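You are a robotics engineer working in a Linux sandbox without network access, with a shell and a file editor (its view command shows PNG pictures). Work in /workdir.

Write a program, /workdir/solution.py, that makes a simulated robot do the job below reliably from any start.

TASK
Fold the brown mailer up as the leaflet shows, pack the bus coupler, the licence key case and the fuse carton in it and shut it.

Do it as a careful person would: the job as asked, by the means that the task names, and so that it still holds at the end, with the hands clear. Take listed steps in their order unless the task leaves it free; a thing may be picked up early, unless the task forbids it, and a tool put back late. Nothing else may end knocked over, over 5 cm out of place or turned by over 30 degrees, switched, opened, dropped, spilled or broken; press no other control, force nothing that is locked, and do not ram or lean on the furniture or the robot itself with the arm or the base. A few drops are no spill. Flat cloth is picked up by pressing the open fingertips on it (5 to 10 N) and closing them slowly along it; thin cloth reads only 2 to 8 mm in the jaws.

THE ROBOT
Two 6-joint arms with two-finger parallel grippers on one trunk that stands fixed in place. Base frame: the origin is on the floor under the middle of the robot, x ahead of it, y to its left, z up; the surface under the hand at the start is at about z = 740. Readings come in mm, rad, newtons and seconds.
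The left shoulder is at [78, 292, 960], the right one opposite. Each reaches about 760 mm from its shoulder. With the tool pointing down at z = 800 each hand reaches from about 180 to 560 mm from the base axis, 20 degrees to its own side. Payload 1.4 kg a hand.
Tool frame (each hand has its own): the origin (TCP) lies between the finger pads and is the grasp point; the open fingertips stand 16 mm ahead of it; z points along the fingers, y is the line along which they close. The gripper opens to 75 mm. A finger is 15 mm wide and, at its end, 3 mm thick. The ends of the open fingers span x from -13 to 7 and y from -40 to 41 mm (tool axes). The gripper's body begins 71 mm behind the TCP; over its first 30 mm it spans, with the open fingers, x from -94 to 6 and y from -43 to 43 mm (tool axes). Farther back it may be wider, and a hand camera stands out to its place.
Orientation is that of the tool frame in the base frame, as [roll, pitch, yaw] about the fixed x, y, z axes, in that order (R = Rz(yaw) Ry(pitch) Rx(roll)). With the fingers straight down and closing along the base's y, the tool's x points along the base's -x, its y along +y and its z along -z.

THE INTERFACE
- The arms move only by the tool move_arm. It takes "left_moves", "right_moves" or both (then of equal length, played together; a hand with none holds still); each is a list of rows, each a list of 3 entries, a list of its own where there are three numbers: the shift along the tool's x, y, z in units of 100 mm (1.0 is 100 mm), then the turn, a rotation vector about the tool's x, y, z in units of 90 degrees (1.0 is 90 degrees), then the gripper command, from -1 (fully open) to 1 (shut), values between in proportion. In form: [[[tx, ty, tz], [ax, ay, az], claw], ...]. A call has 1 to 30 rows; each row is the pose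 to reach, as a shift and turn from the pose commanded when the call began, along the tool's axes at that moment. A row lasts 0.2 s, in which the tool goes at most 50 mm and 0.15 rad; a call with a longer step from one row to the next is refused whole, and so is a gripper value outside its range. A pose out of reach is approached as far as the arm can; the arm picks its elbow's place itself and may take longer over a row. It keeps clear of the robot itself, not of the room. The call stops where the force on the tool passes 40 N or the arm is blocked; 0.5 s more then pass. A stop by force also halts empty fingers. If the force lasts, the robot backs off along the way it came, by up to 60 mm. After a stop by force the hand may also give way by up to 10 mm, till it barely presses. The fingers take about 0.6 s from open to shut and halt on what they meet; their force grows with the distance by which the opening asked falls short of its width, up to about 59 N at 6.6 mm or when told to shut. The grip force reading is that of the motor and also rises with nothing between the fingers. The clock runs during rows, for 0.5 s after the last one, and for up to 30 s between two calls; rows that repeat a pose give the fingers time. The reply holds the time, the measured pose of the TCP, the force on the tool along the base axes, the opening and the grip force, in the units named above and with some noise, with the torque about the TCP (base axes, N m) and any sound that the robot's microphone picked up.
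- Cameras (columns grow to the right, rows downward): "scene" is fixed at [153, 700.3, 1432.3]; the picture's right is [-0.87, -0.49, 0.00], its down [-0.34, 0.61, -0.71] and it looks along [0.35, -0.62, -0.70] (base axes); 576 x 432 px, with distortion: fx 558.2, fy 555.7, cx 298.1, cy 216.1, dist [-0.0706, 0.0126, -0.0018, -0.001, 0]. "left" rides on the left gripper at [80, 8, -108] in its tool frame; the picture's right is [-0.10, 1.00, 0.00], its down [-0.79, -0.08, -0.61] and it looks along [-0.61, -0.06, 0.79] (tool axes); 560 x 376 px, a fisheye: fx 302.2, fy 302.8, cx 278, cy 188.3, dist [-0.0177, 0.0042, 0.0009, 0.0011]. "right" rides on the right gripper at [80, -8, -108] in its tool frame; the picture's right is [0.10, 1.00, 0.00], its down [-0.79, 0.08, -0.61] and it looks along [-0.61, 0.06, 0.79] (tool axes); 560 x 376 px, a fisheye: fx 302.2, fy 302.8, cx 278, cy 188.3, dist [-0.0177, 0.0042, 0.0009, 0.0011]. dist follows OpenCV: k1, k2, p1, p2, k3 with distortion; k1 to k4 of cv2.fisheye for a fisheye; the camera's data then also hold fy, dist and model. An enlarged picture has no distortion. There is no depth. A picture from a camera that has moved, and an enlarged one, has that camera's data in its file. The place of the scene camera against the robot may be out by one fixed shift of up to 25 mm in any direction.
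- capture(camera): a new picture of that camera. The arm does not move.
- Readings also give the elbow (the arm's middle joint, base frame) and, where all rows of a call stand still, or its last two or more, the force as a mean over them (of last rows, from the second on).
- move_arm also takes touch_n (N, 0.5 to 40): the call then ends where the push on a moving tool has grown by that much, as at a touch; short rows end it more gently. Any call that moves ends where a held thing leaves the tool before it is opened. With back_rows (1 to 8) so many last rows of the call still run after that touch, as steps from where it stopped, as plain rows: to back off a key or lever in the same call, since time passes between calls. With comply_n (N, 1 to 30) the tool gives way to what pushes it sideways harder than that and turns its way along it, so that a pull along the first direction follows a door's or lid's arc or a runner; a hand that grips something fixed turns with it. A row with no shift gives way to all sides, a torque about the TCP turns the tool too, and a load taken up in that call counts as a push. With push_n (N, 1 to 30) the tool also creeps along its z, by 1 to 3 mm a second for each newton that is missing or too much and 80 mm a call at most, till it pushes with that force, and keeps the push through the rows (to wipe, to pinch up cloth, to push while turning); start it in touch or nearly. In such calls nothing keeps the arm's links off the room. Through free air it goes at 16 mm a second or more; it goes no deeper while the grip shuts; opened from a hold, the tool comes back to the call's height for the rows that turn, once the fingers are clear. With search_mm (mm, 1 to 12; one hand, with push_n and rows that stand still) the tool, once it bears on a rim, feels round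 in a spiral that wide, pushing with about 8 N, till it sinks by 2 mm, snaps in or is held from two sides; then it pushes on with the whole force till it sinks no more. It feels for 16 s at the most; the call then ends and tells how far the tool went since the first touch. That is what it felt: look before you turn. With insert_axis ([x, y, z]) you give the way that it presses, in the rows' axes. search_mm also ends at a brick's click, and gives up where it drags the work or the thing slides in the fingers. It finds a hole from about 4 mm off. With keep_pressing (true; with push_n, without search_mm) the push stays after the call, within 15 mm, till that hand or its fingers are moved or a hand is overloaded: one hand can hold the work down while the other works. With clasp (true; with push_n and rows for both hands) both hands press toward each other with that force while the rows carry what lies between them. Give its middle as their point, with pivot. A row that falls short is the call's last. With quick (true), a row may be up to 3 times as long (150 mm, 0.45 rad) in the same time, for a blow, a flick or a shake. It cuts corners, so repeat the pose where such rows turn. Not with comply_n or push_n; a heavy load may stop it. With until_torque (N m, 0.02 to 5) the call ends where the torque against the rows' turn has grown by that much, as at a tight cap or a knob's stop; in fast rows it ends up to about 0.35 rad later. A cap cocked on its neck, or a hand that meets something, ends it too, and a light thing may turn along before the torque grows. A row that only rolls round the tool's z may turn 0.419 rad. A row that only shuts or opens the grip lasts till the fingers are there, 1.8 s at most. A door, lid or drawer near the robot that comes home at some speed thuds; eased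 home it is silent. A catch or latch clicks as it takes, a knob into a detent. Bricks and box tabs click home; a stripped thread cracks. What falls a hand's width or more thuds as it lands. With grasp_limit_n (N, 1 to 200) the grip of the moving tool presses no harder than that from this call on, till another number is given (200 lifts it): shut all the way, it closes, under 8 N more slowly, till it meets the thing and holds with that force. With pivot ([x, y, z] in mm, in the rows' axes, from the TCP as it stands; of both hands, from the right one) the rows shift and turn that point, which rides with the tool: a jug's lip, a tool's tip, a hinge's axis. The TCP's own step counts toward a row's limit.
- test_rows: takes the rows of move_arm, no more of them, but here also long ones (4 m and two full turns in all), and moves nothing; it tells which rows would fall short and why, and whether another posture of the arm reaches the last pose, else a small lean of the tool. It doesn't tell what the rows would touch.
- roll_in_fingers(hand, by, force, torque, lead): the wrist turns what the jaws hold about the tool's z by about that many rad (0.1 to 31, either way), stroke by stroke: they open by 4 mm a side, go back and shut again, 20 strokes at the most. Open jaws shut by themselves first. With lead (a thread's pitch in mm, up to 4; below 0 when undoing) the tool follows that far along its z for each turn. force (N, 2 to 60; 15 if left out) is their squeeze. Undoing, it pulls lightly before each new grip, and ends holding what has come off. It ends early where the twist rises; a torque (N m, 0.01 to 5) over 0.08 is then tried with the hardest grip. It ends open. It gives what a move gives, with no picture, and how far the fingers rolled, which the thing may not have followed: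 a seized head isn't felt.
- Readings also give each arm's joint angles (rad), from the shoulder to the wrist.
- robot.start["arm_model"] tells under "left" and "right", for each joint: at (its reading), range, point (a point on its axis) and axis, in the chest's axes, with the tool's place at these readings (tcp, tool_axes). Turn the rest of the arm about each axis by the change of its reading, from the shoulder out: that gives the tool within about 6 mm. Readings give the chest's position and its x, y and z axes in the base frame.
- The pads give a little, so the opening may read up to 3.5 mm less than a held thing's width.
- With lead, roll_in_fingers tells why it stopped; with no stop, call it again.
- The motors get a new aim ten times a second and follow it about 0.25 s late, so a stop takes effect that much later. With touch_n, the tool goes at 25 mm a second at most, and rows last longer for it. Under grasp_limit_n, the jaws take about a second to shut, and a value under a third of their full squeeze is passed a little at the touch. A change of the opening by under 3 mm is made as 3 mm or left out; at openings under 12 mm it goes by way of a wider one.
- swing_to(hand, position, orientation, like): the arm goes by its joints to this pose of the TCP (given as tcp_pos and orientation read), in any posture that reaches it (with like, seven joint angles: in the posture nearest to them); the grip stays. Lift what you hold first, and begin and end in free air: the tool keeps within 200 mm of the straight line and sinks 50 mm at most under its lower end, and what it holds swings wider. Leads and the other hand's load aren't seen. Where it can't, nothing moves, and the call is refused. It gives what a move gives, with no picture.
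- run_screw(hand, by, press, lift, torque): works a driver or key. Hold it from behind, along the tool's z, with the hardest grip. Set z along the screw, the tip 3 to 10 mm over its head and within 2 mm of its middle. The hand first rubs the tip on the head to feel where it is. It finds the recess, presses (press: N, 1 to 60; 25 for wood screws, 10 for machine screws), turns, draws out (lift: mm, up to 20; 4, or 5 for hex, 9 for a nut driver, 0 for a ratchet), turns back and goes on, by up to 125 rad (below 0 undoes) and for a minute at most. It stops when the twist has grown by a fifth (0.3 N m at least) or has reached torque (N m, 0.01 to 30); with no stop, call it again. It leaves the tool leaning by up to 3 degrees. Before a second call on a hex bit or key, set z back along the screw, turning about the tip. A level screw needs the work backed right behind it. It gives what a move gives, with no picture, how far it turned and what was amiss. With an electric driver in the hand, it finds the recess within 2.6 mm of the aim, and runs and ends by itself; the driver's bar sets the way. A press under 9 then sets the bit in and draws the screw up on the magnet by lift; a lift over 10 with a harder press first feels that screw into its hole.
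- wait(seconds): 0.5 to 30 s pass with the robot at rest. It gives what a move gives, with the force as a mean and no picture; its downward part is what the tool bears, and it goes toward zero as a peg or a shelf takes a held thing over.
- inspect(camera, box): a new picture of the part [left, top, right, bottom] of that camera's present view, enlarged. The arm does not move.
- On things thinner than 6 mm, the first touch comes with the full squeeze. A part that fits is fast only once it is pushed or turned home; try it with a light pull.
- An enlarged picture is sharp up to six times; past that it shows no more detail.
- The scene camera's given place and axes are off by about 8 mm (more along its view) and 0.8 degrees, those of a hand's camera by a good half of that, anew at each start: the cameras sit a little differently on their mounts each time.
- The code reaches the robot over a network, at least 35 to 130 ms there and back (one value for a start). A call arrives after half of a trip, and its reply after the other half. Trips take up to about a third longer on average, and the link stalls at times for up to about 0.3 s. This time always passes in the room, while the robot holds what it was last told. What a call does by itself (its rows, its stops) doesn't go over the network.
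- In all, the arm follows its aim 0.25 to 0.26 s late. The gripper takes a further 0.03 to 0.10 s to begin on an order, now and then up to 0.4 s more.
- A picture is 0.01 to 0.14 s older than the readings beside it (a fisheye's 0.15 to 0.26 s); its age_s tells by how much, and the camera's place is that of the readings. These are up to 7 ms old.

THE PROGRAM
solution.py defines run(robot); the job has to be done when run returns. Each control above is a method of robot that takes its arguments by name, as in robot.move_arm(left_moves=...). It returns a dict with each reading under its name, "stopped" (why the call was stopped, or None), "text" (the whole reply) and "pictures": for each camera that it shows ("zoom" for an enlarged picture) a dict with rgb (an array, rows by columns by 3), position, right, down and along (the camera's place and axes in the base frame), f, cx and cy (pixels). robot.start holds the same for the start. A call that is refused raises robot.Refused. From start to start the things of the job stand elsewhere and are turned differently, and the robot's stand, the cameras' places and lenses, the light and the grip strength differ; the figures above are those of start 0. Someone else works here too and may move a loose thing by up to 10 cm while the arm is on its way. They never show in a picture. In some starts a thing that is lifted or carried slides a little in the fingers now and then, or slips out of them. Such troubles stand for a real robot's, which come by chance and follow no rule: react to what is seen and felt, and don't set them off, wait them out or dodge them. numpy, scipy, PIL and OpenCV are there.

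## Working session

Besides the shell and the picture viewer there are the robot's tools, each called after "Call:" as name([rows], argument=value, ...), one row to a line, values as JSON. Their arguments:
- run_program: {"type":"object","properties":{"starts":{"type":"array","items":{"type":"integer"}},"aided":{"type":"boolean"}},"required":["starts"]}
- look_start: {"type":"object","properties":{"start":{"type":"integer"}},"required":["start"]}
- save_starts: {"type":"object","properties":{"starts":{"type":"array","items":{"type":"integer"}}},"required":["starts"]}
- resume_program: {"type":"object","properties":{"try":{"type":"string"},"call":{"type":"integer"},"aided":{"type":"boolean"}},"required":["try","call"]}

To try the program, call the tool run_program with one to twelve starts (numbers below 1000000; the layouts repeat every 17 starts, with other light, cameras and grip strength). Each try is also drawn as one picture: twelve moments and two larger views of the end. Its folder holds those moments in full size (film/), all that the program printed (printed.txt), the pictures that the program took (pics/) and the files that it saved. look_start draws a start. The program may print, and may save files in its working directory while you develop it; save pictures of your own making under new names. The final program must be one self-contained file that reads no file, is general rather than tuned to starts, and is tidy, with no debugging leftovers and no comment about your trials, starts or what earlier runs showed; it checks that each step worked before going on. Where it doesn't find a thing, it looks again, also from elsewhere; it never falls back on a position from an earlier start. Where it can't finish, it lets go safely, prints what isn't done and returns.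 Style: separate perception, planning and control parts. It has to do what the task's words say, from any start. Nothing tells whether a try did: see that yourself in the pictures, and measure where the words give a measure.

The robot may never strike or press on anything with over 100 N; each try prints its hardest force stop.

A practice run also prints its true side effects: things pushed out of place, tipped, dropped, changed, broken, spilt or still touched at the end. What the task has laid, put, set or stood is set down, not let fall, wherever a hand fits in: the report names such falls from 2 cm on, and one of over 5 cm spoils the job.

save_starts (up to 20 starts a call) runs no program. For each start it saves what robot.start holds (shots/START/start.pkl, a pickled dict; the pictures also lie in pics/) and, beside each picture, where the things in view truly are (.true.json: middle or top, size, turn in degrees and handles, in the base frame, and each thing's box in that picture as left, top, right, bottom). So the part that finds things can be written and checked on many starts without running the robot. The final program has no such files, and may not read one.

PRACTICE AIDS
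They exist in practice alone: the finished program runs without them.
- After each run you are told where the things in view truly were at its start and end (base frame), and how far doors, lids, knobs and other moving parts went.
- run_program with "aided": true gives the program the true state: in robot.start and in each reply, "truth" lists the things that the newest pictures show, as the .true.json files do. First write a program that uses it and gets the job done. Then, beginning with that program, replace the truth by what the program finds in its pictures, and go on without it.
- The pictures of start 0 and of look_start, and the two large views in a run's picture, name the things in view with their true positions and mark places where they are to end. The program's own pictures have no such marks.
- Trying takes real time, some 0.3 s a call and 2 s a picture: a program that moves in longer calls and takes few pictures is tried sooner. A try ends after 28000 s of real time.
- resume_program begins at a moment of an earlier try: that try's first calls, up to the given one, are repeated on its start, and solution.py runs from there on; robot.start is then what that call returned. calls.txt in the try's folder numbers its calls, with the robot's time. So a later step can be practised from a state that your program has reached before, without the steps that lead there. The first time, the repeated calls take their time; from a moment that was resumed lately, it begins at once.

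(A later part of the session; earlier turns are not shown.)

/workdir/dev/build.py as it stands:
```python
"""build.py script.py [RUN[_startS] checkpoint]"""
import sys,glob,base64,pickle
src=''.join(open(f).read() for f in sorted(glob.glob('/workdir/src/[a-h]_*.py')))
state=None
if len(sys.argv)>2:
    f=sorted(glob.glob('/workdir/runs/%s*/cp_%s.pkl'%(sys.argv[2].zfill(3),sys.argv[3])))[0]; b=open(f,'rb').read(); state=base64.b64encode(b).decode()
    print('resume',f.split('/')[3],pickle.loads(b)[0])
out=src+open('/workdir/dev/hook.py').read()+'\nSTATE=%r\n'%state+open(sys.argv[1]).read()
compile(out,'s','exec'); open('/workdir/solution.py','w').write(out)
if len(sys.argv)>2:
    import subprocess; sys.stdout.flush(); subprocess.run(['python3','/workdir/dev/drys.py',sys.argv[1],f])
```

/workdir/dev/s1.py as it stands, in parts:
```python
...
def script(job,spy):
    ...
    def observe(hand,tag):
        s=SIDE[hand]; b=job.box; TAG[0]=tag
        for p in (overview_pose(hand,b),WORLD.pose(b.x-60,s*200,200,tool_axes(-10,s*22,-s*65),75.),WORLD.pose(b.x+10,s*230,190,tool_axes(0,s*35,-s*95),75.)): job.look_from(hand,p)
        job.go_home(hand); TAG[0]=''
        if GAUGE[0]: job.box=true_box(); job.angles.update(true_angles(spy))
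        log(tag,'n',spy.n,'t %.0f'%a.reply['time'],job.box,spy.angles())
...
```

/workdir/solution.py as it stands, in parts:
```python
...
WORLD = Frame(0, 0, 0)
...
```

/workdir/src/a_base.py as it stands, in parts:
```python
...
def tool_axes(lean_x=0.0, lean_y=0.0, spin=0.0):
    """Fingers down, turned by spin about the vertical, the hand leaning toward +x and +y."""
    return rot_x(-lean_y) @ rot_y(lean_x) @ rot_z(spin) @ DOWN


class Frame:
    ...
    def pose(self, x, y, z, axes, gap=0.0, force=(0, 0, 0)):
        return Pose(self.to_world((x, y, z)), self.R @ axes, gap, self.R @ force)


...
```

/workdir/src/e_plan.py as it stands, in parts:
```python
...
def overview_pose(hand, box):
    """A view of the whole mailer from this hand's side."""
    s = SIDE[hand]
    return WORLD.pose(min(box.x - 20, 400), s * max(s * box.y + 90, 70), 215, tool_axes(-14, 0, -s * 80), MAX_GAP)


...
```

```bash
cd /workdir; cat src/e_plan.py
```

```text
# ======================================================================================
# Planning
# ======================================================================================

TABLE_FRICTION = 0.55
DRAG_RADIUS = 105.0
LIFTING_CORNER = (3, 10, -10)
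CARRY_HEIGHT = 105.0


def home_pose(hand, gap=0.0):
    return WORLD.pose(260, 330 * SIDE[hand], 235, DOWN, gap)


def survey_poses(hand):
    """Views of the table on a hand's side, from the middle outward."""
    s = SIDE[hand]
    return [WORLD.pose(x, s * y, z, tool_axes(-15, s * lean, -s * 90), MAX_GAP)
            for x, y, z, lean in ((310, 200, 290, 0), (350, 330, 250, -8), (340, 450, 260, -14))]


def calibration_poses(hand, blank):
    """Views of the blank in which the wrist is turned in many ways."""
    s = SIDE[hand]
    centre = Frame(np.clip(blank.x, 350, 420), s * np.clip(s * blank.y, 0, 100), 0)
    views = [(0, 60, 170, 0, 0, -90), (0, 130, 130, 10, 25, -45), (-20, 90, 120, -22, 20, -50),
             (-60, 0, 130, -22, 0, 0), (-60, 30, 190, -8, 0, 0), (-40, 90, 100, 0, 48, 0), (-10, 20, 130, -10, 35, 70)]
    return [centre.pose(x, s * y, z, tool_axes(lean_x, s * lean_y, s * spin))
            for x, y, z, lean_x, lean_y, spin in views]


def overview_pose(hand, box):
    """A view of the whole mailer from this hand's side."""
    s = SIDE[hand]
    return WORLD.pose(min(box.x - 20, 400), s * max(s * box.y + 90, 70), 215, tool_axes(-14, 0, -s * 80), MAX_GAP)


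def backed_off(pose, distance):
    return pose._replace(p=pose.p - distance * pose.R[:, 2])


def shifted(pose, shift):
    return pose._replace(p=pose.p + shift)


def raised(pose, height):
    return shifted(pose, vec(0, 0, height))


def pressing(pose, down):
    return pose._replace(force=pose.force - vec(0, 0, down))


def at_height(pose, height):
    return raised(pose, TABLE_Z + height - pose.p[2])


def between(start, end, share):
    return Frame(*(start.origin + share * (end.origin - start.origin))[:2], start.yaw + share * wrap(end.yaw - start.yaw))


def way(*frames, count=16):
    """Frames along straight ways from each of these to the next."""
    return [between(start, end, t) for start, end in zip(frames, frames[1:]) for t in np.linspace(0, 1, count)]


Route = namedtuple("Route", "via sideways ahead")


def swept_points(blank, route):
    """Where the blank's rim passes on a route; the lid stands upright on the last leg."""
    rim = BLANK_RIM[0][::3]
    return np.array([frame.to_world(rim) for frame in way(blank, route.via, route.sideways)]
                    + [frame.to_world(np.minimum(rim, (BASE_X, np.inf, CARD))) for frame in way(route.sideways, route.ahead)])


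def plan_route(room, blank):
    """Where to slide the blank, where to have it lie sideways and where to face ahead, clear of what stands about."""
    ahead = Frame(max(395, room.edge + 70), 0, 0)
    shifts = [(0, 0), *((far * cosd(a), far * sind(a)) for far in (35, 70) for a in range(0, 360, 45))]
    routes = [Route(Frame(blank.x + dx, blank.y + dy, blank.yaw), Frame(x, y, 90), ahead)
              for dx, dy in shifts for x in range(350, 451, 20) for y in (10, -20) if blank.x + dx >= min(blank.x, 300)]

    def cost(route):
        crowding = np.maximum(25 - distances(swept_points(blank, route), room.standing).min(axis=1), 0)
        return (np.sum(crowding**2) / 2 + np.linalg.norm(route.via.origin - blank.origin)
                + abs(route.sideways.x - max(390, room.edge + 90)) - route.sideways.y)

    return min(routes, key=cost)


def parking_places(room, hand, place, in_the_way, keep_clear):
    """Places to tow a thing to, the best first: near, free, within reach and away from what is to be kept clear."""
    s = SIDE[hand]
    spots = TableMap(15.0, (max(room.edge + 50, 225), 720), sorted((s * 100, s * 500))).points.reshape(-1, 3)
    lines = place.origin + np.linspace(0, 1, 12)[:, None, None] * (spots - place.origin)
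    gaps = distances(lines, np.vstack([room.standing, in_the_way]))
    length, reach = np.linalg.norm(spots - place.origin, axis=1), distances(spots, shoulder(hand)[None])
    lacking = np.maximum([58 - gaps[-1], 75 - distances(spots, keep_clear), reach - 640], 0).sum(axis=0)
    cost = (length * (1 + 0.4 * np.maximum(48 - gaps, 0).mean(axis=0)) + 15 * lacking
            + np.maximum(90 - gaps[-1], 0) + 0.5 * np.maximum(reach - 470, 0))
    return [Frame(*spots[i, :2], place.yaw) for i in np.argsort(cost)]


def tow_pose(hand, place, up, down=0.0, pull=np.zeros(3)):
    """The fingertips over the middle of a thing, the hand leaning toward its shoulder if that is far."""
    out = (place.origin - shoulder(hand))[:2]
    lean = np.clip((np.linalg.norm(out) - 420) * 0.2, 0, 45) * out / np.linalg.norm(out)
    return WORLD.pose(place.x, place.y, up, tool_axes(*-lean, -SIDE[hand] * 75), 0.0, down * (TABLE_FRICTION * pull - (0, 0, 1)))


def over_thing(hand, place):
    return backed_off(tow_pose(hand, place, THING_HEIGHT), 110)._replace(gap=MAX_GAP)


def nearer_hand(place):
    return "left" if place.y > 0 else "right"


Grip = namedtuple("Grip", "place lean")


def choose_grip(model, place, in_the_way):
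    """The most upright grip on a thing that the arm reaches with the hand clear; None if there is none."""
    for lean, frame in product((14, 20, 26, 32), (place, place.turned(180))):
        poses = [item_grip(frame, lean, up, MAX_GAP) for up in (4, 60, CARRY_HEIGHT)]
        if all(model.reaches(pose, 0.12) and hand_clearance(pose, in_the_way) > 0 for pose in poses):
            return Grip(frame, lean)
    return None


def drag_poses(grip, height):
    """Both hands' fingertips on opposite sides of a frame's origin."""
    poses = {}
    for hand, s in SIDE.items():
        tip = grip.to_world((0, s * DRAG_RADIUS, height))
        out = tip[:2] - shoulder(hand)[:2]
        lean = np.clip((np.linalg.norm(out) - 400) * 0.2, 0, 38)
        poses[hand] = Pose(tip, tool_axes(-lean, s * 20, -s * 60))
    return poses


def drag_stroke(start, end, down=4.0):
    """Paths on which the fingertips, pressing on the blank, slide it from one frame to another."""
    steps = [drag_poses(between(start, end, t), CARD) for t in np.linspace(0, 1, 9)]
    paths = {}
    for hand in HANDS:
        ways = np.gradient([step[hand].p for step in steps], axis=0)
        paths[hand] = [step[hand]._replace(force=down * (TABLE_FRICTION * way / np.linalg.norm(way) - vec(0, 0, 1)))
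                       for step, way in zip(steps, ways)]
    return paths


class Flap:
    """Fingertip poses at a flap that reaches out toward a hand, hinged at a distance from the middle."""

    def __init__(self, hand, frame, hinge, length, width, along=0.0, preload=3.2):
        self.hand, self.s, self.frame = hand, SIDE[hand], frame
        self.hinge, self.length, self.width, self.along, self.preload = hinge, length, width, along, preload

    def at(self, out, up, lean, inward=0.0, upward=0.0):
        axes = tool_axes(np.interp(lean, (45, 70), (-10, -22)), self.s * lean)
        return self.frame.pose(self.along, self.s * (self.hinge + out), up, axes, 0.0, (0, -self.s * inward, upward))

    def around(self, radius, angle, lean, behind=0.0, onward=0.0, endwise=0.0):
        """On the outer face of the flap when it stands at angle, pushing it onward and toward its hinge."""
        c, s = cosd(angle), sind(angle)
        return self.at(radius * c + behind * s, CARD / 2 + radius * s - behind * c, lean,
                       onward * s + endwise * c, onward * c - endwise * s)

    def cornered(self, pose, lean, tilt, spin):
        """The pose with the fingertips tilted and spun, so that one of their corners leads."""
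        return pose._replace(R=self.frame.R @ tool_axes(tilt, self.s * lean, self.s * spin))

    def locate(self, pose):
        """Distance out from the hinge and height of a pose."""
        local = self.frame.to_local(pose.p)
        return self.s * local[1] - self.hinge, local[2]


def round_lid(work):
    """The left hand's way round the upright lid to the middle of the mailer, while that lies sideways."""
    return [work.pose(-120, y, 200, tool_axes(-10)) for y in (250, 0)]


class Ear:
    """Fingertip poses low on the outer face of an ear; end is 1 for the back wall and -1 for the front wall."""
    HEIGHT = 13.0

    def __init__(self, hand, box, end, wall_angle):
        self.box, self.s, self.end = box, SIDE[hand], end
        self.inward = vec(-end * sind(wall_angle), 0, cosd(wall_angle))
        self.foot = vec(end * (BASE_X + self.HEIGHT * cosd(wall_angle)), self.s * EAR_Y, CARD / 2 + self.HEIGHT)
        self.axes = tool_axes(-32, self.s * 55) if end > 0 else tool_axes(-10, self.s * 48)

    def behind(self, angle, share=1.0):
        """Past the right angle the fingertips slide outward on the ear, which keeps them from bending its wall back."""
        side = vec(0, self.s, 0)
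        along, onward = cosd(angle) * side + sind(angle) * self.inward, cosd(angle) * self.inward - sind(angle) * side
        radius = np.interp(angle, (0, 30, 90, 120, 145), (41, 35, 23, 27, 37))
        clearance = CARD / 2 + 2 + 6 * abs(cosd(angle))
        push = share * np.interp(angle, (0, 20, 90, 135, 150), (0, 1.0, 2.6, 2.2, 5.5 if self.end > 0 else 2.6))
        force = push * (onward + np.interp(angle, (80, 130, 150), (0, 0.8, 0.45)) * along)
        return self.box.pose(*(self.foot + radius * along - clearance * onward), self.axes, 0.0, force)


def behind_back(hand, box, angle, radius=50):
    """The fingertips, coming from the side, on the outer face of the back wall when it stands at angle."""
    s, c, n = SIDE[hand], cosd(angle), sind(angle)
    push = np.interp(angle, (75, 98), (0, 2.6))
    return box.pose(BASE_X + radius * c + 8 * n, s * 62, CARD / 2 + radius * n - 8 * c, tool_axes(2, s * 63), 0.0,
                    (-push * n, 0, push * c))


def tilted(pose, box, hand, angle):
    """Where a pose goes when the mailer is tilted about the foot of one side, so that this hand's side rises."""
    turn = from_rotvec(np.radians(angle) * SIDE[hand] * box.R[:, 0])
    foot = box.to_world((0, -SIDE[hand] * BASE_Y, 0))
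    return pose._replace(p=foot + turn @ (pose.p - foot) + vec(0, 0, 4), R=turn @ pose.R)


def straddle(hand, box, outer, inner, along=-15.0, force=(0, 0)):
    """The open jaws with their tips at two points (out from the middle, up) of a side wall's cross-section."""
    s, outer, inner = SIDE[hand], vec(*outer), vec(*inner)
    (out, up), span = (outer + inner) / 2, outer - inner
    axes = tool_axes(-25, s * np.degrees(np.arctan2(-span[1], span[0])))
    return box.pose(along, s * out, up, axes, min(np.linalg.norm(span), MAX_GAP), (0, s * force[0], force[1]))


def wall_pinch(hand, box, up, gap, down=0.0, out=85.0):
    """The jaws across a side wall, leaning so far that the palm can come down on the wall's top."""
    s = SIDE[hand]
    return box.pose(28, s * out, up, tool_axes(-44, -s * 2), gap, (0, 0, -down))


def front_grip(hand, box, out, along, up, gap, down=0.0):
    """The jaws across the front wall, out from its upright place and along it toward the hand's side."""
    s = SIDE[hand]
    return box.pose(-BASE_X - out, s * along, up, rot_y(-2) @ rot_z(-s * 90) @ tool_axes(-28), gap, (0, 0, -down))


def item_grip(frame, lean, up, gap, down=0.0):
    """The jaws across a thing that lies along the frame's x axis; the hand leans toward -x, where its camera is."""
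    return frame.pose(0, 0, up + 6 * sind(lean), tool_axes(-lean), gap, (0, 0, -down))


def over_box(hand, box, lean, x, y, up, gap=0.0, down=0.0):
    """The jaws with a thing that lies along the mailer, y toward the hand's side."""
    s = SIDE[hand]
    return item_grip(Frame(*box.to_world((x, s * y, 0))[:2], box.yaw - s * 90), lean, up, gap, down)


def lid_clamp(hand, box, out, gap):
    """The jaws, coming from the side over the flat wing, across the upright lid."""
    s = SIDE[hand]
    return box.pose(BASE_X, s * out, 125, tool_axes(0, s * 65, -s * 90), gap)


def behind_wing(hand, box, angle, share=1.0):
    """One fingertip on the outer face of a wing; from the right angle on, the other one backs the lid."""
    s, c, n, radius = SIDE[hand], cosd(angle), sind(angle), 42.0
    clearance = CARD / 2 + np.interp(angle, (0, 90, 130), (5, 6, 2))
    x, y = BASE_X - radius * n + clearance * c, WING_Y + radius * c + clearance * n
    gap = np.interp(angle, (0, 90, 110), (52, 52, 0)) + ramp(angle, 90, 110) * (BASE_X + CARD / 2 - x)
    push = share * crease_moment(90, angle) / radius
    force = (-push * max(c, 0), -s * push * n, 0)
    return box.pose(x + gap / 2, s * y, 128, tool_axes(np.interp(angle, (0, 130), (-6, 6)), s * 56, s * 90), gap, force)


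def lid_section(lid, tuck, radius, clearance):
    """The lid's free edge and a point off the tuck flap's outer face, as (x, z), and the normal of that face."""
    edge = vec(BASE_X, CARD / 2 + LID_X - BASE_X) + (TUCK_X - LID_X) * vec(-sind(lid), cosd(lid))
    along, normal = vec(-sind(lid + tuck), cosd(lid + tuck)), vec(cosd(lid + tuck), sind(lid + tuck))
    return edge, edge + radius * along + (CARD / 2 + clearance) * normal, normal


def behind_tuck(hand, box, angle, share=1.0, radius=48.0):
    """The fingertips on the outer face of the tuck flap while the lid stands upright."""
    s = SIDE[hand]
    _, (x, z), normal = lid_section(0, angle, radius, 4)
    push = -share * crease_moment(144, angle) / radius * normal
    axes = rot_y(np.interp(angle, (30, 100), (0, -20))) @ tool_axes(0, s * 45, -s * 90)
    return box.pose(x, s * 40, z, axes, 0.0, (push[0], 0, push[1]))


def corner_pinch(hand, box, lid, tuck, lean, slack=0.0, radius=40.0):
    """One fingertip on the tuck flap and the other, but for some slack, on the lid."""
    s = SIDE[hand]
    edge, front, _ = lid_section(lid, tuck, radius, 2)
    across, normal = vec(cosd(lean), -sind(lean)), vec(cosd(lid), sind(lid))
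    gap = min((CARD / 2 + (edge - front) @ normal) / (across @ normal) + slack, MAX_GAP)
    x, z = front + gap / 2 * across
    return box.pose(x, s * 20, z, rot_y(lean) @ tool_axes(0, s * 25, -s * 90), gap, (0, 0, -np.interp(tuck, (60, 105), (0, 3))))


def on_lid(hand, box, lid, above=0.0, down=0.0):
    """The fingertips on the lid, near its free edge."""
    s = SIDE[hand]
    edge, _, _ = lid_section(lid, 0, 0, 0)
    x, z = edge - 24 * vec(-sind(lid), cosd(lid)) + (CARD / 2 + 2) * vec(cosd(lid), sind(lid))
    return box.pose(x, s * 48, z + above, tool_axes(-10, s * 48), 0.0, (0, 0, -down))
```

```bash
cd /workdir; cat src/d_vision.py; cat src/b_arm.py
```

```text
# ======================================================================================
# Perception
# ======================================================================================

class View:
    """A picture of a hand camera: where the camera was, and what its colours tell."""

    def __init__(self, picture, model, tip, gap):
        self.hand, self.tip = model.hand, tip
        axes = np.column_stack([picture["right"], picture["down"], picture["along"]])
        self.read = vec(*picture["position"]), Rotation.from_matrix(axes).as_matrix()
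        self.p, self.R = model.true_camera(tip, self.read)
        self.focal = vec(picture["f"], picture["fy"])
        self.centre = vec(picture["cx"], picture["cy"])
        self.bend = [*picture["dist"][::-1], 1.0]
        self._sort_colours(picture["rgb"])
        self.hidden = self._robot_parts(Pose(*model.true_tip(*tip), gap))

    def _sort_colours(self, rgb):
        """The gripper's grey body at the lower rim of the picture tells what is neutral."""
        smooth = gaussian_filter(rgb.astype(np.float32), (0.6, 0.6, 0)) + 4
        self.height, self.width = smooth.shape[:2]
        body = smooth[-32:-6, self.width // 2 - 50:self.width // 2 + 50].reshape(-1, 3)
        self.rgb = smooth / np.exp(np.median(np.log(body / body[:, 1:2]), axis=0)).astype(np.float32)
        log = np.log(self.rgb)
        self.red, self.yellow = log[..., 0] - log[..., 1], log[..., 1] - log[..., 2]
        self.table = ramp(self.red, -0.03, -0.1) * ramp(self.yellow, 0.04, 0.12) * ramp(self.red, -0.36, -0.28)
        light = self.rgb.mean(axis=2)
        self.light = light / np.average(light, weights=self.table + 1e-3)
        self.card = (ramp(self.red, 0.0, 0.09) * ramp(self.yellow, 0.08, 0.16) * ramp(self.yellow, 0.75, 0.55)
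                     * ramp(self.light, 0.22, 0.38))
        self.pale = (ramp(self.red, -0.16, -0.08) * ramp(self.red, 0.12, 0.08) * ramp(self.yellow, 0.4, 0.25)
                     * ramp(self.light, 1.2, 1.4))
        self.tints = {"green": ramp(self.red, -0.28, -0.42) * ramp(self.yellow, 0.15, 0.3),
                      "blue": ramp(self.red + self.yellow, -0.3, -0.6),
                      "yellow": ramp(self.yellow, 0.45, 0.75) * ramp(self.red, -0.15, 0.0),
                      "grey": ramp(np.abs(self.red + 0.03), 0.15, 0.1) * ramp(np.abs(self.yellow + 0.05), 0.18, 0.13)}

    def _robot_parts(self, hand):
        """Grey patches that reach in from the picture's rim and are dark or lie where the gripper is."""
        gripper = cv2.dilate(silhouette(self, gripper_corners(hand)), np.ones((21, 21)))
        grey = (self.tints["grey"] > 0.5) & ((self.light < 0.72) | (gripper > 0))
        grey = cv2.morphologyEx(grey.astype(np.uint8), cv2.MORPH_OPEN, np.ones((5, 5)))
        patches = cv2.connectedComponents(cv2.dilate(grey, np.ones((7, 7))))[1]
        at_rim = np.concatenate([patches[0], patches[-1], patches[:, 0], patches[:, -1]])
        return np.isin(patches, at_rim[at_rim > 0]).astype(np.float32)

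    def project(self, points, camera=None):
        p, R = camera or (self.p, self.R)
        q = (np.asarray(points) - p) @ R
        radius = np.hypot(q[..., 0], q[..., 1]) + 1e-9
        angle = np.minimum(np.arctan2(radius, q[..., 2]), 1.5)
        return self.centre + self.focal * q[..., :2] * (angle * np.polyval(self.bend, angle**2) / radius)[..., None]

    def shows(self, pixels, margin=4):
        return np.all((pixels >= margin) & (pixels < vec(self.width, self.height) - margin - 1), axis=-1)

    @staticmethod
    def sample(image, pixels, order=1):
        return map_coordinates(image, [pixels[..., 1], pixels[..., 0]], order=order, mode="nearest")


def silhouette(view, bodies):
    """The pixels that some convex bodies cover."""
    mask = np.zeros(view.card.shape, np.uint8)
    for points in bodies:
        cv2.fillConvexPoly(mask, cv2.convexHull(np.round(16 * view.project(points)).astype(np.int32)), 1, shift=4)
    return mask


class TableMap:
    """A grid over the table: rows along x, columns along y."""

    def __init__(self, cell, x_range=(0, 900), y_range=(-620, 620)):
        self.cell = cell
        x, y = np.meshgrid(np.arange(*x_range, cell), np.arange(*y_range, cell), indexing="ij")
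        self.points = np.stack([x, y, np.full(x.shape, TABLE_Z)], axis=-1)

    @classmethod
    def around(cls, place):
        return cls(2.0, (place.x - 130, place.x + 130), (place.y - 130, place.y + 130))

    def paint(self, view, image, height=0.0):
        """A layer of a picture laid on the table, and which cells the picture shows."""
        pixels = view.project(self.points + vec(0, 0, height))
        steep = np.linalg.norm(self.points - view.p, axis=-1) < 2.2 * (view.p[2] - TABLE_Z)
        seen = steep & view.shows(pixels) & (view.sample(view.hidden, pixels, 0) == 0)
        return view.sample(image, pixels), seen

    def mosaic(self, views, layer, height):
        """A layer of several pictures laid on the table; those taken from most nearly above count most."""
        total, weights = 0.0, 1e-9
        for view in views:
            values, seen = self.paint(view, layer(view), height)
            weight = seen / (1 + (np.linalg.norm(self.points[..., :2] - view.p[:2], axis=-1) / 150)**6)
            total, weights = total + weight * values, weights + weight
        return total / weights


def find_thing(name, views, grid, floor=0.0):
    """Where a thing lies: the best match of its size, its tint and its pale label. None if nothing matches."""
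    thing = THINGS[name]
    tints = [grid.mosaic(views, lambda view: view.tints[tint], floor + THING_HEIGHT / 2) for tint in thing.tints]
    label = grid.mosaic(views, lambda view: view.pale, floor + THING_HEIGHT / 2)
    body = cv2.morphologyEx(np.max([*tints, label], axis=0), cv2.MORPH_CLOSE, np.ones(2 * [int(15 / grid.cell)]))
    offsets = TableMap(grid.cell, (-60, 61), (-60, 61)).points
    best = (0.6, None)
    for yaw in range(-90, 90, 4):
        beyond = np.max(np.abs(offsets @ rot_z(yaw))[..., :2] - (thing.length / 2, thing.width / 2), axis=-1)
        top, around = ramp(beyond, 3, -3), ramp(beyond, 0, 9) * ramp(beyond, 18, 15)
        score = (mean_under(body, top) - mean_under(body, around)) * (
            ramp(mean_under(tints[0], top), 0.02, 0.07) * ramp(mean_under(label, top), 0.01, 0.04))
        at = np.unravel_index(np.argmax(score), score.shape)
        if score[at] > best[0]:
            best = score[at], Frame(*grid.points[at][:2], yaw)
    return best[1]


def mean_under(image, shape):
    return cv2.filter2D(image, -1, shape / shape.sum(), borderType=cv2.BORDER_CONSTANT)


class Room:
    """The table's front edge, and what stands on the table apart from the flat blank and the things to pack."""

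    def __init__(self, views, blank, things):
        grid = TableMap(4.0)
        table, seen = np.array([grid.paint(view, view.table) for view in views]).transpose(1, 0, 2, 3)
        bare = np.max(table * seen, axis=0) > 0.5
        self.edge = grid.points[np.argmax(bare.sum(axis=1) > 40), 0, 0]
        taken = cv2.morphologyEx((seen.any(axis=0) & ~bare).astype(np.uint8), cv2.MORPH_OPEN, np.ones((3, 3)))
        points = grid.points[(taken > 0) & (grid.points[..., 0] > self.edge + 12)]
        known = np.vstack([*placed_plates(blank, {}), *(thing_rim(*thing) for thing in things.items())])
        self.standing = points[~on_blank(blank.to_local(points)) & (distances(points, known) > 16)] + vec(0, 0, 45)


def search_blank(views):
    """The rough place of the flat blank: the best match of its shape to the card in the pictures."""
    grid = TableMap(8.0)
    evidence = np.zeros(grid.points.shape[:2], np.float32)
    for view in views:
        card, seen = grid.paint(view, view.card)
        evidence += seen * (2 * card - 1)
    offsets = TableMap(grid.cell, (-328, 329), (-328, 329)).points
    best = (-np.inf, None)
    for yaw in range(0, 360, 4):
        local = (offsets @ rot_z(yaw))[..., :2]
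        shape = on_blank(local.reshape(-1, 2)).reshape(local.shape[:2]).astype(np.float32)
        score = cv2.filter2D(evidence, -1, 2 * shape - cv2.dilate(shape, np.ones((9, 9))),
                             borderType=cv2.BORDER_CONSTANT)
        at = np.unravel_index(np.argmax(score), score.shape)
        if score[at] > best[0]:
            best = score[at], Frame(*grid.points[at][:2], yaw)
    return best[1]


def find_rim(view, pixels, outward, reach):
    """Near each pixel, the place where card ends in the outward direction, and whether it does."""
    steps = np.arange(-reach - 2, reach + 2.01, 0.5)
    lines = pixels[:, None] + steps[None, :, None] * outward[:, None]
    card = view.sample(view.card, lines)
    drop = edge = card[:, :-8] - card[:, 8:]
    if reach <= 4:
        red = view.sample(view.rgb[..., 0], lines)
        edge = (red[:, 3:-5] - red[:, 5:-3]) * (drop > 0.3)
    rows, at = np.arange(len(pixels)), np.clip(np.argmax(edge, axis=1), 1, edge.shape[1] - 2)
    before, peak, after = edge[rows, at - 1], edge[rows, at], edge[rows, at + 1]
    shift = steps[4:-4][at] + 0.5 * np.clip((before - after) / (2 * (before - 2 * peak + after) - 1e-9), -1, 1)
    found = pixels + shift[:, None] * outward
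    return found, view.shows(found) & (drop[rows, at] > 0.4) & (view.sample(view.hidden, found, 0) == 0)


def pixel_normals(view, points, normals, camera=None):
    """Pixels of points on level rims, and the direction across the rim at each."""
    pixels = view.project(points, camera)
    along = view.project(points + np.cross((0, 0, 1), normals), camera) - pixels
    across = along[:, ::-1] * (1, -1) / (np.linalg.norm(along, axis=1, keepdims=True) + 1e-9)
    return pixels, across * np.sign(np.sum(across * (view.project(points + normals, camera) - pixels), 1))[:, None]


def robust_step(residuals, size, scale, damping):
    """One Gauss-Newton step from zero that gives little weight to residuals beyond scale."""
    r = residuals(np.zeros(size))
    J = np.column_stack([(residuals(0.1 * unit) - r) / 0.1 for unit in np.eye(size)])
    weights = 1 / (1 + (r / scale)**2)
    return -np.linalg.solve(J.T @ (J * weights[:, None]) + damping * np.eye(size), J.T @ (weights * r))


Sighting = namedtuple("Sighting", "hand tip read p R")


def sight_blank(view, guess):
    """The camera's place and axes in the frame of the flat blank; None if its outline doesn't fit."""
    points, normals = BLANK_RIM
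    p, R = guess.to_local(view.p), guess.R.T @ view.R
    for reach in (30, 24, 16, 10, 6, 4, 3, 3):
        pixels, across = pixel_normals(view, points, normals, (p, R))
        found, good = find_rim(view, pixels, across, reach)
        if good.sum() < 60:
            return None

        def misses(x):
            camera = p + x[:3], from_rotvec(x[3:] / 200) @ R
            return np.sum((view.project(points[good], camera) - found[good]) * across[good], axis=1)

        for _ in range(4):
            x = robust_step(misses, 6, max(0.5, reach / 4), 0.3 if reach > 6 else 0.02)
            p, R = p + x[:3], from_rotvec(x[3:] / 200) @ R
    close = np.sum(np.abs(misses(np.zeros(6))) < 0.7)
    open_to_view = np.sum(view.shows(pixels) & (view.sample(view.hidden, pixels, 0) == 0))
    return Sighting(view.hand, view.tip, view.read, p, R) if close > max(70, 0.55 * open_to_view) else None


def blank_frame(view, sighting):
    """Where the blank lies by one picture."""
    R = view.R @ sighting.R.T
    yaw = np.degrees(np.arctan2(R[1, 0] - R[0, 1], R[0, 0] + R[1, 1]))
    return Frame(*(view.p - R @ sighting.p)[:2], yaw)


def cover(views, box, angles):
    """By how many pixels card outweighs other things within the mailer's silhouette."""
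    plates = placed_plates(box, angles)
    return sum(np.sum(((2 * view.card - 1) * (1 - view.hidden))[silhouette(view, plates) > 0]) for view in views)


def outline_marks(view, box, angles, reach):
    """The plates' points that lie on the silhouette and in view; the way out there; where card ends, and if it does."""
    plates = placed_plates(box, angles)
    mask, pixels = silhouette(view, plates), view.project(np.vstack(plates))
    along = view.project(np.vstack(placed_plates(box, angles, 1.0))) - pixels
    across = along[:, ::-1] * (1, -1) / (np.linalg.norm(along, axis=1, keepdims=True) + 1e-9)
    side = view.sample(mask, pixels - 1.8 * across, 0).astype(int) - view.sample(mask, pixels + 1.8 * across, 0)
    index = np.flatnonzero((side != 0) & view.shows(pixels) & (view.sample(view.hidden, pixels, 0) == 0))
    outward = (side[:, None] * across)[index]
    return index, outward, *find_rim(view, pixels[index], outward, reach)


def fit_mailer(views, box, angles, creases):
    """The mailer's frame and the angles of some creases by its outline, and the share of the outline that fits."""
    def unpack(x):
        return (Frame(box.x + x[0], box.y + x[1], box.yaw + x[2] / 2),
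                {**angles, **{name: angles[name] + change for name, change in zip(creases, x[3:])}})

    def misses(x, marks):
        points = np.vstack(placed_plates(*unpack(x)))
        return np.concatenate([np.sum((view.project(points[index]) - found) * outward, axis=1)[good]
                               for view, (index, outward, found, good) in zip(views, marks)])

    x = np.zeros(3 + len(creases))
    for reach in (22, 16, 12, 8, 5, 5):
        marks = [outline_marks(view, *unpack(x), reach) for view in views]
        for _ in range(2):
            x = x + robust_step(lambda step: np.append(misses(x + step, marks), (x + step) / 3), len(x), reach / 4, 0.5)
    return *unpack(x), np.sum(np.abs(misses(x, marks)) < 2) / max(40, sum(len(index) for index, *_ in marks))


def calibrate(groups, frames, touches):
    """The arm models and blank frames that explain what was seen and felt.

    There is one group of sightings for each frame; a touch is a hand, its pose read and the true height.
    """
    count = len(ArmModel.SPREAD)

    def unpack(x):
        models = {hand: ArmModel(hand, ArmModel.USUAL + ArmModel.SPREAD * x[i * count:(i + 1) * count])
                  for i, hand in enumerate(HANDS)}
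        moves = x[2 * count:].reshape(-1, 3)
        return models, [Frame(f.x + m[0], f.y + m[1], f.yaw + m[2]) for f, m in zip(frames, moves)]

    def misses(x):
        models, placed = unpack(x)
        result = [x[:2 * count], [(models[hand].true_tip(*tip)[0][2] - z) / 0.6 for hand, tip, z in touches]]
        for group, frame in zip(groups, placed):
            for seen in group:
                p, R = models[seen.hand].true_camera(seen.tip, seen.read)
                turn = to_rotvec(frame.R @ seen.R @ R.T)
                result += [(frame.to_world(seen.p) - p + np.cross(turn, 200 * R[:, 2])) / 0.7, np.degrees(turn) / 0.15]
        return np.concatenate(result)

    x = np.zeros(2 * count + 3 * len(frames))
    for scale in (100, 100, 4, 3):
        x = x + robust_step(lambda step: misses(x + step), len(x), scale, 1e-4)
    return unpack(x)


# ======================================================================================
# Model of an arm
# ======================================================================================

JOINT_MIN = vec(-2.583, -1.536, 0.035, -1.536, 0.035, -2.059)
JOINT_MAX = vec(3.019, 2.059, 3.054, 1.536, 3.107, 2.059)
JOINT_STIFFNESS = 1000 * vec(80, 80, 80, 10, 10, 10)
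UPPER_ARM = 264.0
FOREARM = vec(245, 0, 60)
WRIST_LINK = 74.0
TCP_TO_TIP = 16.0
WRIST_TO_TIP = vec(44, 0, 166.3 + TCP_TO_TIP)
MAX_GAP = 75.0
HAND_BALLS = np.array([(-14, 0, -45, 42), (-45, 0, -95, 68), (-44, 0, -165, 50), (80, 0, -124, 32)], float)
TRUNK_CORNER = vec(162, 895)


def shoulder(hand):
    return vec(60, 300 * SIDE[hand], 960)


def forward(hand, q):
    """Fingertip point and tool axes at the joint angles q."""
    s, a = SIDE[hand], np.degrees(q)
    R = rot_z(-s * a[0])
    p = shoulder(hand) + R @ vec(20, 0, 0)
    R = R @ rot_y(a[1])
    p = p + R @ vec(0, 0, UPPER_ARM)
    R = R @ rot_y(a[2] - 90)
    p = p + R @ FOREARM
    R = R @ rot_y(a[3] - 90)
    p = p - R[:, 2] * WRIST_LINK
    R = R @ rot_x(s * (a[4] - 90)) @ rot_z(s * a[5]) @ DOWN
    return p + R @ WRIST_TO_TIP, R


def inverse(hand, p, R):
    """Joint angles for a fingertip pose, and the margin to the limits (negative: out of reach)."""
    s = SIDE[hand]
    wrist = p - R @ WRIST_TO_TIP - shoulder(hand)
    yaw = np.arctan2(wrist[1], wrist[0])
    M = rot_z(-np.degrees(yaw)) @ R @ DOWN
    pitch = np.arctan2(M[0, 2], M[2, 2])
    roll = -np.arcsin(np.clip(M[1, 2], -1, 1))
    spin = np.arctan2(M[1, 0], M[1, 1])
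    out = np.hypot(wrist[0], wrist[1]) - 20 + WRIST_LINK * np.sin(pitch)
    up = wrist[2] + WRIST_LINK * np.cos(pitch)
    reach, lower = np.hypot(out, up), np.linalg.norm(FOREARM)
    bend = np.arccos(np.clip((reach**2 - UPPER_ARM**2 - lower**2) / (2 * UPPER_ARM * lower), -1, 1))
    q2 = np.arctan2(out, up) - np.arctan2(lower * np.sin(bend), UPPER_ARM + lower * np.cos(bend))
    q3 = bend + np.arctan2(FOREARM[2], FOREARM[0])
    q = vec(-s * yaw, q2, q3, pitch - q2 - q3 + np.pi, np.pi / 2 + s * roll, s * spin)
    return q, min(np.min(q - JOINT_MIN), np.min(JOINT_MAX - q), (UPPER_ARM + lower - reach) / 100)


def give(hand, q):
    """How far each joint yields (rad) per newton at the fingertips."""
    tip = forward(hand, q)[0]
    levers = np.array([(forward(hand, q + 1e-4 * unit)[0] - tip) / 1e-4 for unit in np.eye(6)])
    return levers / JOINT_STIFFNESS[:, None]


def gripper_corners(pose):
    """The corners of the two fingers and of the palm."""
    corners = ((6, 0, 0), (-7, 3, 0), (6, 0, 69), (6, 24, 69), (-94, 24, 69), (-94, 0, 69))
    fingers = [[(x, s * (pose.gap / 2 + out), -up) for x, out, up in corners] for s in (1, -1)]
    palm = list(product((6, -94), (-43, 43), (-75, -110)))
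    return [pose.p + np.array(body) @ pose.R.T for body in (*fingers, palm)]


def hand_clearance(pose, points):
    """How far a hand with its camera stays from some points and from the robot's trunk."""
    centres = pose.p + HAND_BALLS[:, :3] @ pose.R.T
    to_trunk = np.linalg.norm(np.maximum(centres[:, ::2] - TRUNK_CORNER, 0), axis=1)
    return np.min(np.minimum(to_trunk, cKDTree(points).query(centres)[0]) - HAND_BALLS[:, 3])


class ArmModel:
    """How an arm and its camera truly lie against their readings.

    The errors are six joint offsets, a shift of the shoulder, and a shift and a turn of the camera.
    """
    SPREAD = vec(0.5, 0.3, 0.6, 2.5, 2.5, 3.0, 7, 3, 2, 4, 4, 5, 0.35, 0.35, 0.35)
    USUAL = vec(0, 0, 0.5, 0, 0, 0, 0, 0, 0, 0, 0, 0, 0, 0, 0)

    def __init__(self, hand, errors=None):
        self.hand = hand
        self.errors = self.USUAL.copy() if errors is None else errors

    def true_tip(self, p, R):
        q, _ = inverse(self.hand, p, R)
        p, R = forward(self.hand, q + np.radians(self.errors[:6]))
        return p + self.errors[6:9], R

    def joints_for(self, pose):
        """The joint angles to command for a true pose and its force, and their margin."""
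        q, margin = inverse(self.hand, pose.p - self.errors[6:9], pose.R)
        if pose.force.any():
            q = q + give(self.hand, q) @ pose.force
        q = q - np.radians(self.errors[:6])
        return q, min(margin, inverse(self.hand, *forward(self.hand, q))[1], *(q - JOINT_MIN), *(JOINT_MAX - q))

    def reaches(self, pose, margin=0.06):
        return self.joints_for(pose)[1] > margin

    def true_camera(self, tip, camera):
        """True place and axes of the camera, from those read and the fingertip pose read."""
        p, R = self.true_tip(*tip)
        place = tip[1].T @ (camera[0] - tip[0]) + self.errors[9:12]
        return p + R @ place, R @ from_rotvec(np.radians(self.errors[12:])) @ tip[1].T @ camera[1]
```

```bash
cd /workdir/dev; python3 - <<'E'
s=open('s1.py').read()
s=s.replace("(overview_pose(hand,b),","(WORLD.pose(b.x-20,s*140,215,tool_axes(-14,s*8,-s*80),75.),")
open('s1.py','w').write(s)
E
python3 build.py s1.py; cat lib.py; cat mont.py; cat dry.py | head -60
```

```text
import glob
exec(''.join(open(f).read() for f in sorted(glob.glob('/workdir/src/[a-h]_*.py'))))
np.set_printoptions(suppress=True,precision=2,linewidth=200)
import pickle
def looks(run):
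    out=pickle.load(open(glob.glob('/workdir/runs/%s*/looks.pkl'%run)[0],'rb'))
    for l in out: l['pic']['rgb']=cv2.imdecode(l['pic']['rgb'],1)
    return out
def view_of(l): return View(l['pic'],ArmModel(l['hand'],l['errors']),l['tip'],l['gap'])
import sys,glob
from PIL import Image, ImageDraw
# usage: mont.py out cols scale files...
out,cols,sc=sys.argv[1],int(sys.argv[2]),float(sys.argv[3]); fs=sys.argv[4:]
w,h=int(576*sc),int(435*sc)
im=Image.new('RGB',(w*cols,h*((len(fs)+cols-1)//cols)))
for i,f in enumerate(fs):
    a=Image.open(f).convert('RGB'); k=min(w/a.width,h/a.height); a=a.resize((int(a.width*k),int(a.height*k)),Image.LANCZOS)
    ImageDraw.Draw(a).text((3,2),f.split('/')[-1][:-4],fill=(255,255,0))
    im.paste(a,((i%cols)*w,(i//cols)*h))
im.save(out)
# offline dry run of job steps: reach and (optionally) clearance
exec(open('/workdir/dev/lib.py').read()); exec(open('/workdir/dev/clear.py').read())
import pickle,inspect as _insp
class DryArms(Arms):
    def __init__(s):
        s.models={h:ArmModel(h) for h in HANDS}; s.aims={h:home_pose(h) for h in HANDS}
        s.sent={h:forward(h,s.models[h].joints_for(s.aims[h])[0]) for h in HANDS}; s.heard=''; s.rows=0; s.calls=0; s.log=[]; s.low={}
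    def read_tip(s,h): return s.sent[h]
    def tip(s,h): return s.aims[h]._replace(force=np.zeros(3))
    def opening(s,h): return s.aims[h].gap
    def push(s,h): return s.aims[h].force
    def wait(s,t): s.rows+=5*t
    def _joints(s,h,pose):
        q,m=s.models[h].joints_for(pose); cam=pose.p+pose.R@vec(80,0,-124)
        if m<0.1 or (cam[0]<190 and cam[2]<960):
            fr=[f for f in _insp.stack() if f.function not in('_joints','_subdivide','move','swing','<genexpr>','<dictcomp>')][0]
            k=(fr.function,fr.lineno,h); s.low[k]=min(s.low.get(k,(9,999))[0],round(m,2)),min(s.low.get(k,(9,999))[1],int(cam[0]) if cam[2]<960 else 999)
        return q
    def _play(s,rows,rest,**o):
        n=max(map(len,rows.values()))+rest; s.rows+=n; s.calls+=1
        fr=[f for f in _insp.stack() if f.function not in('_play','move','swing')][0]
        s.log.append((fr.function,fr.lineno,{h:s.aims[h] for h in HANDS},rows)); s.sent.update({h:p[-1][:2] for h,p in rows.items()})
def dry(box,steps,show=False,**attrs):
    j=object.__new__(Job); j.arms=DryArms(); j.box=box; j.__dict__.update(attrs)
    for st in steps: getattr(j,st)() if isinstance(st,str) else st(j)
    print(box,'%.0fs'%(j.arms.rows*.2+j.arms.calls*.6),j.arms.low); return j
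def sweep(j,angles,ignore=(),limit=15,every=2):
    for fn,ln,aims,rows in j.arms.log:
        for h,path in rows.items():
            oth=rows.get(OTHER[h]); res=[clear(p,j.box,angles,ignore,tip=True,other=oth[min(i,len(oth)-1)] if oth else aims[OTHER[h]]) for i,p in list(enumerate(path))[::-every]]
            a=min(res,key=lambda r:float(r.split()[0])); b=min(res,key=lambda r:float(r.split('hands')[1].split()[0]))
            if float(a.split()[0])<limit or float(b.split('hands')[1].split()[0])<limit: print(' ',fn,ln,h[0],a.split('|')[0],'|',b.split('|')[1])
```

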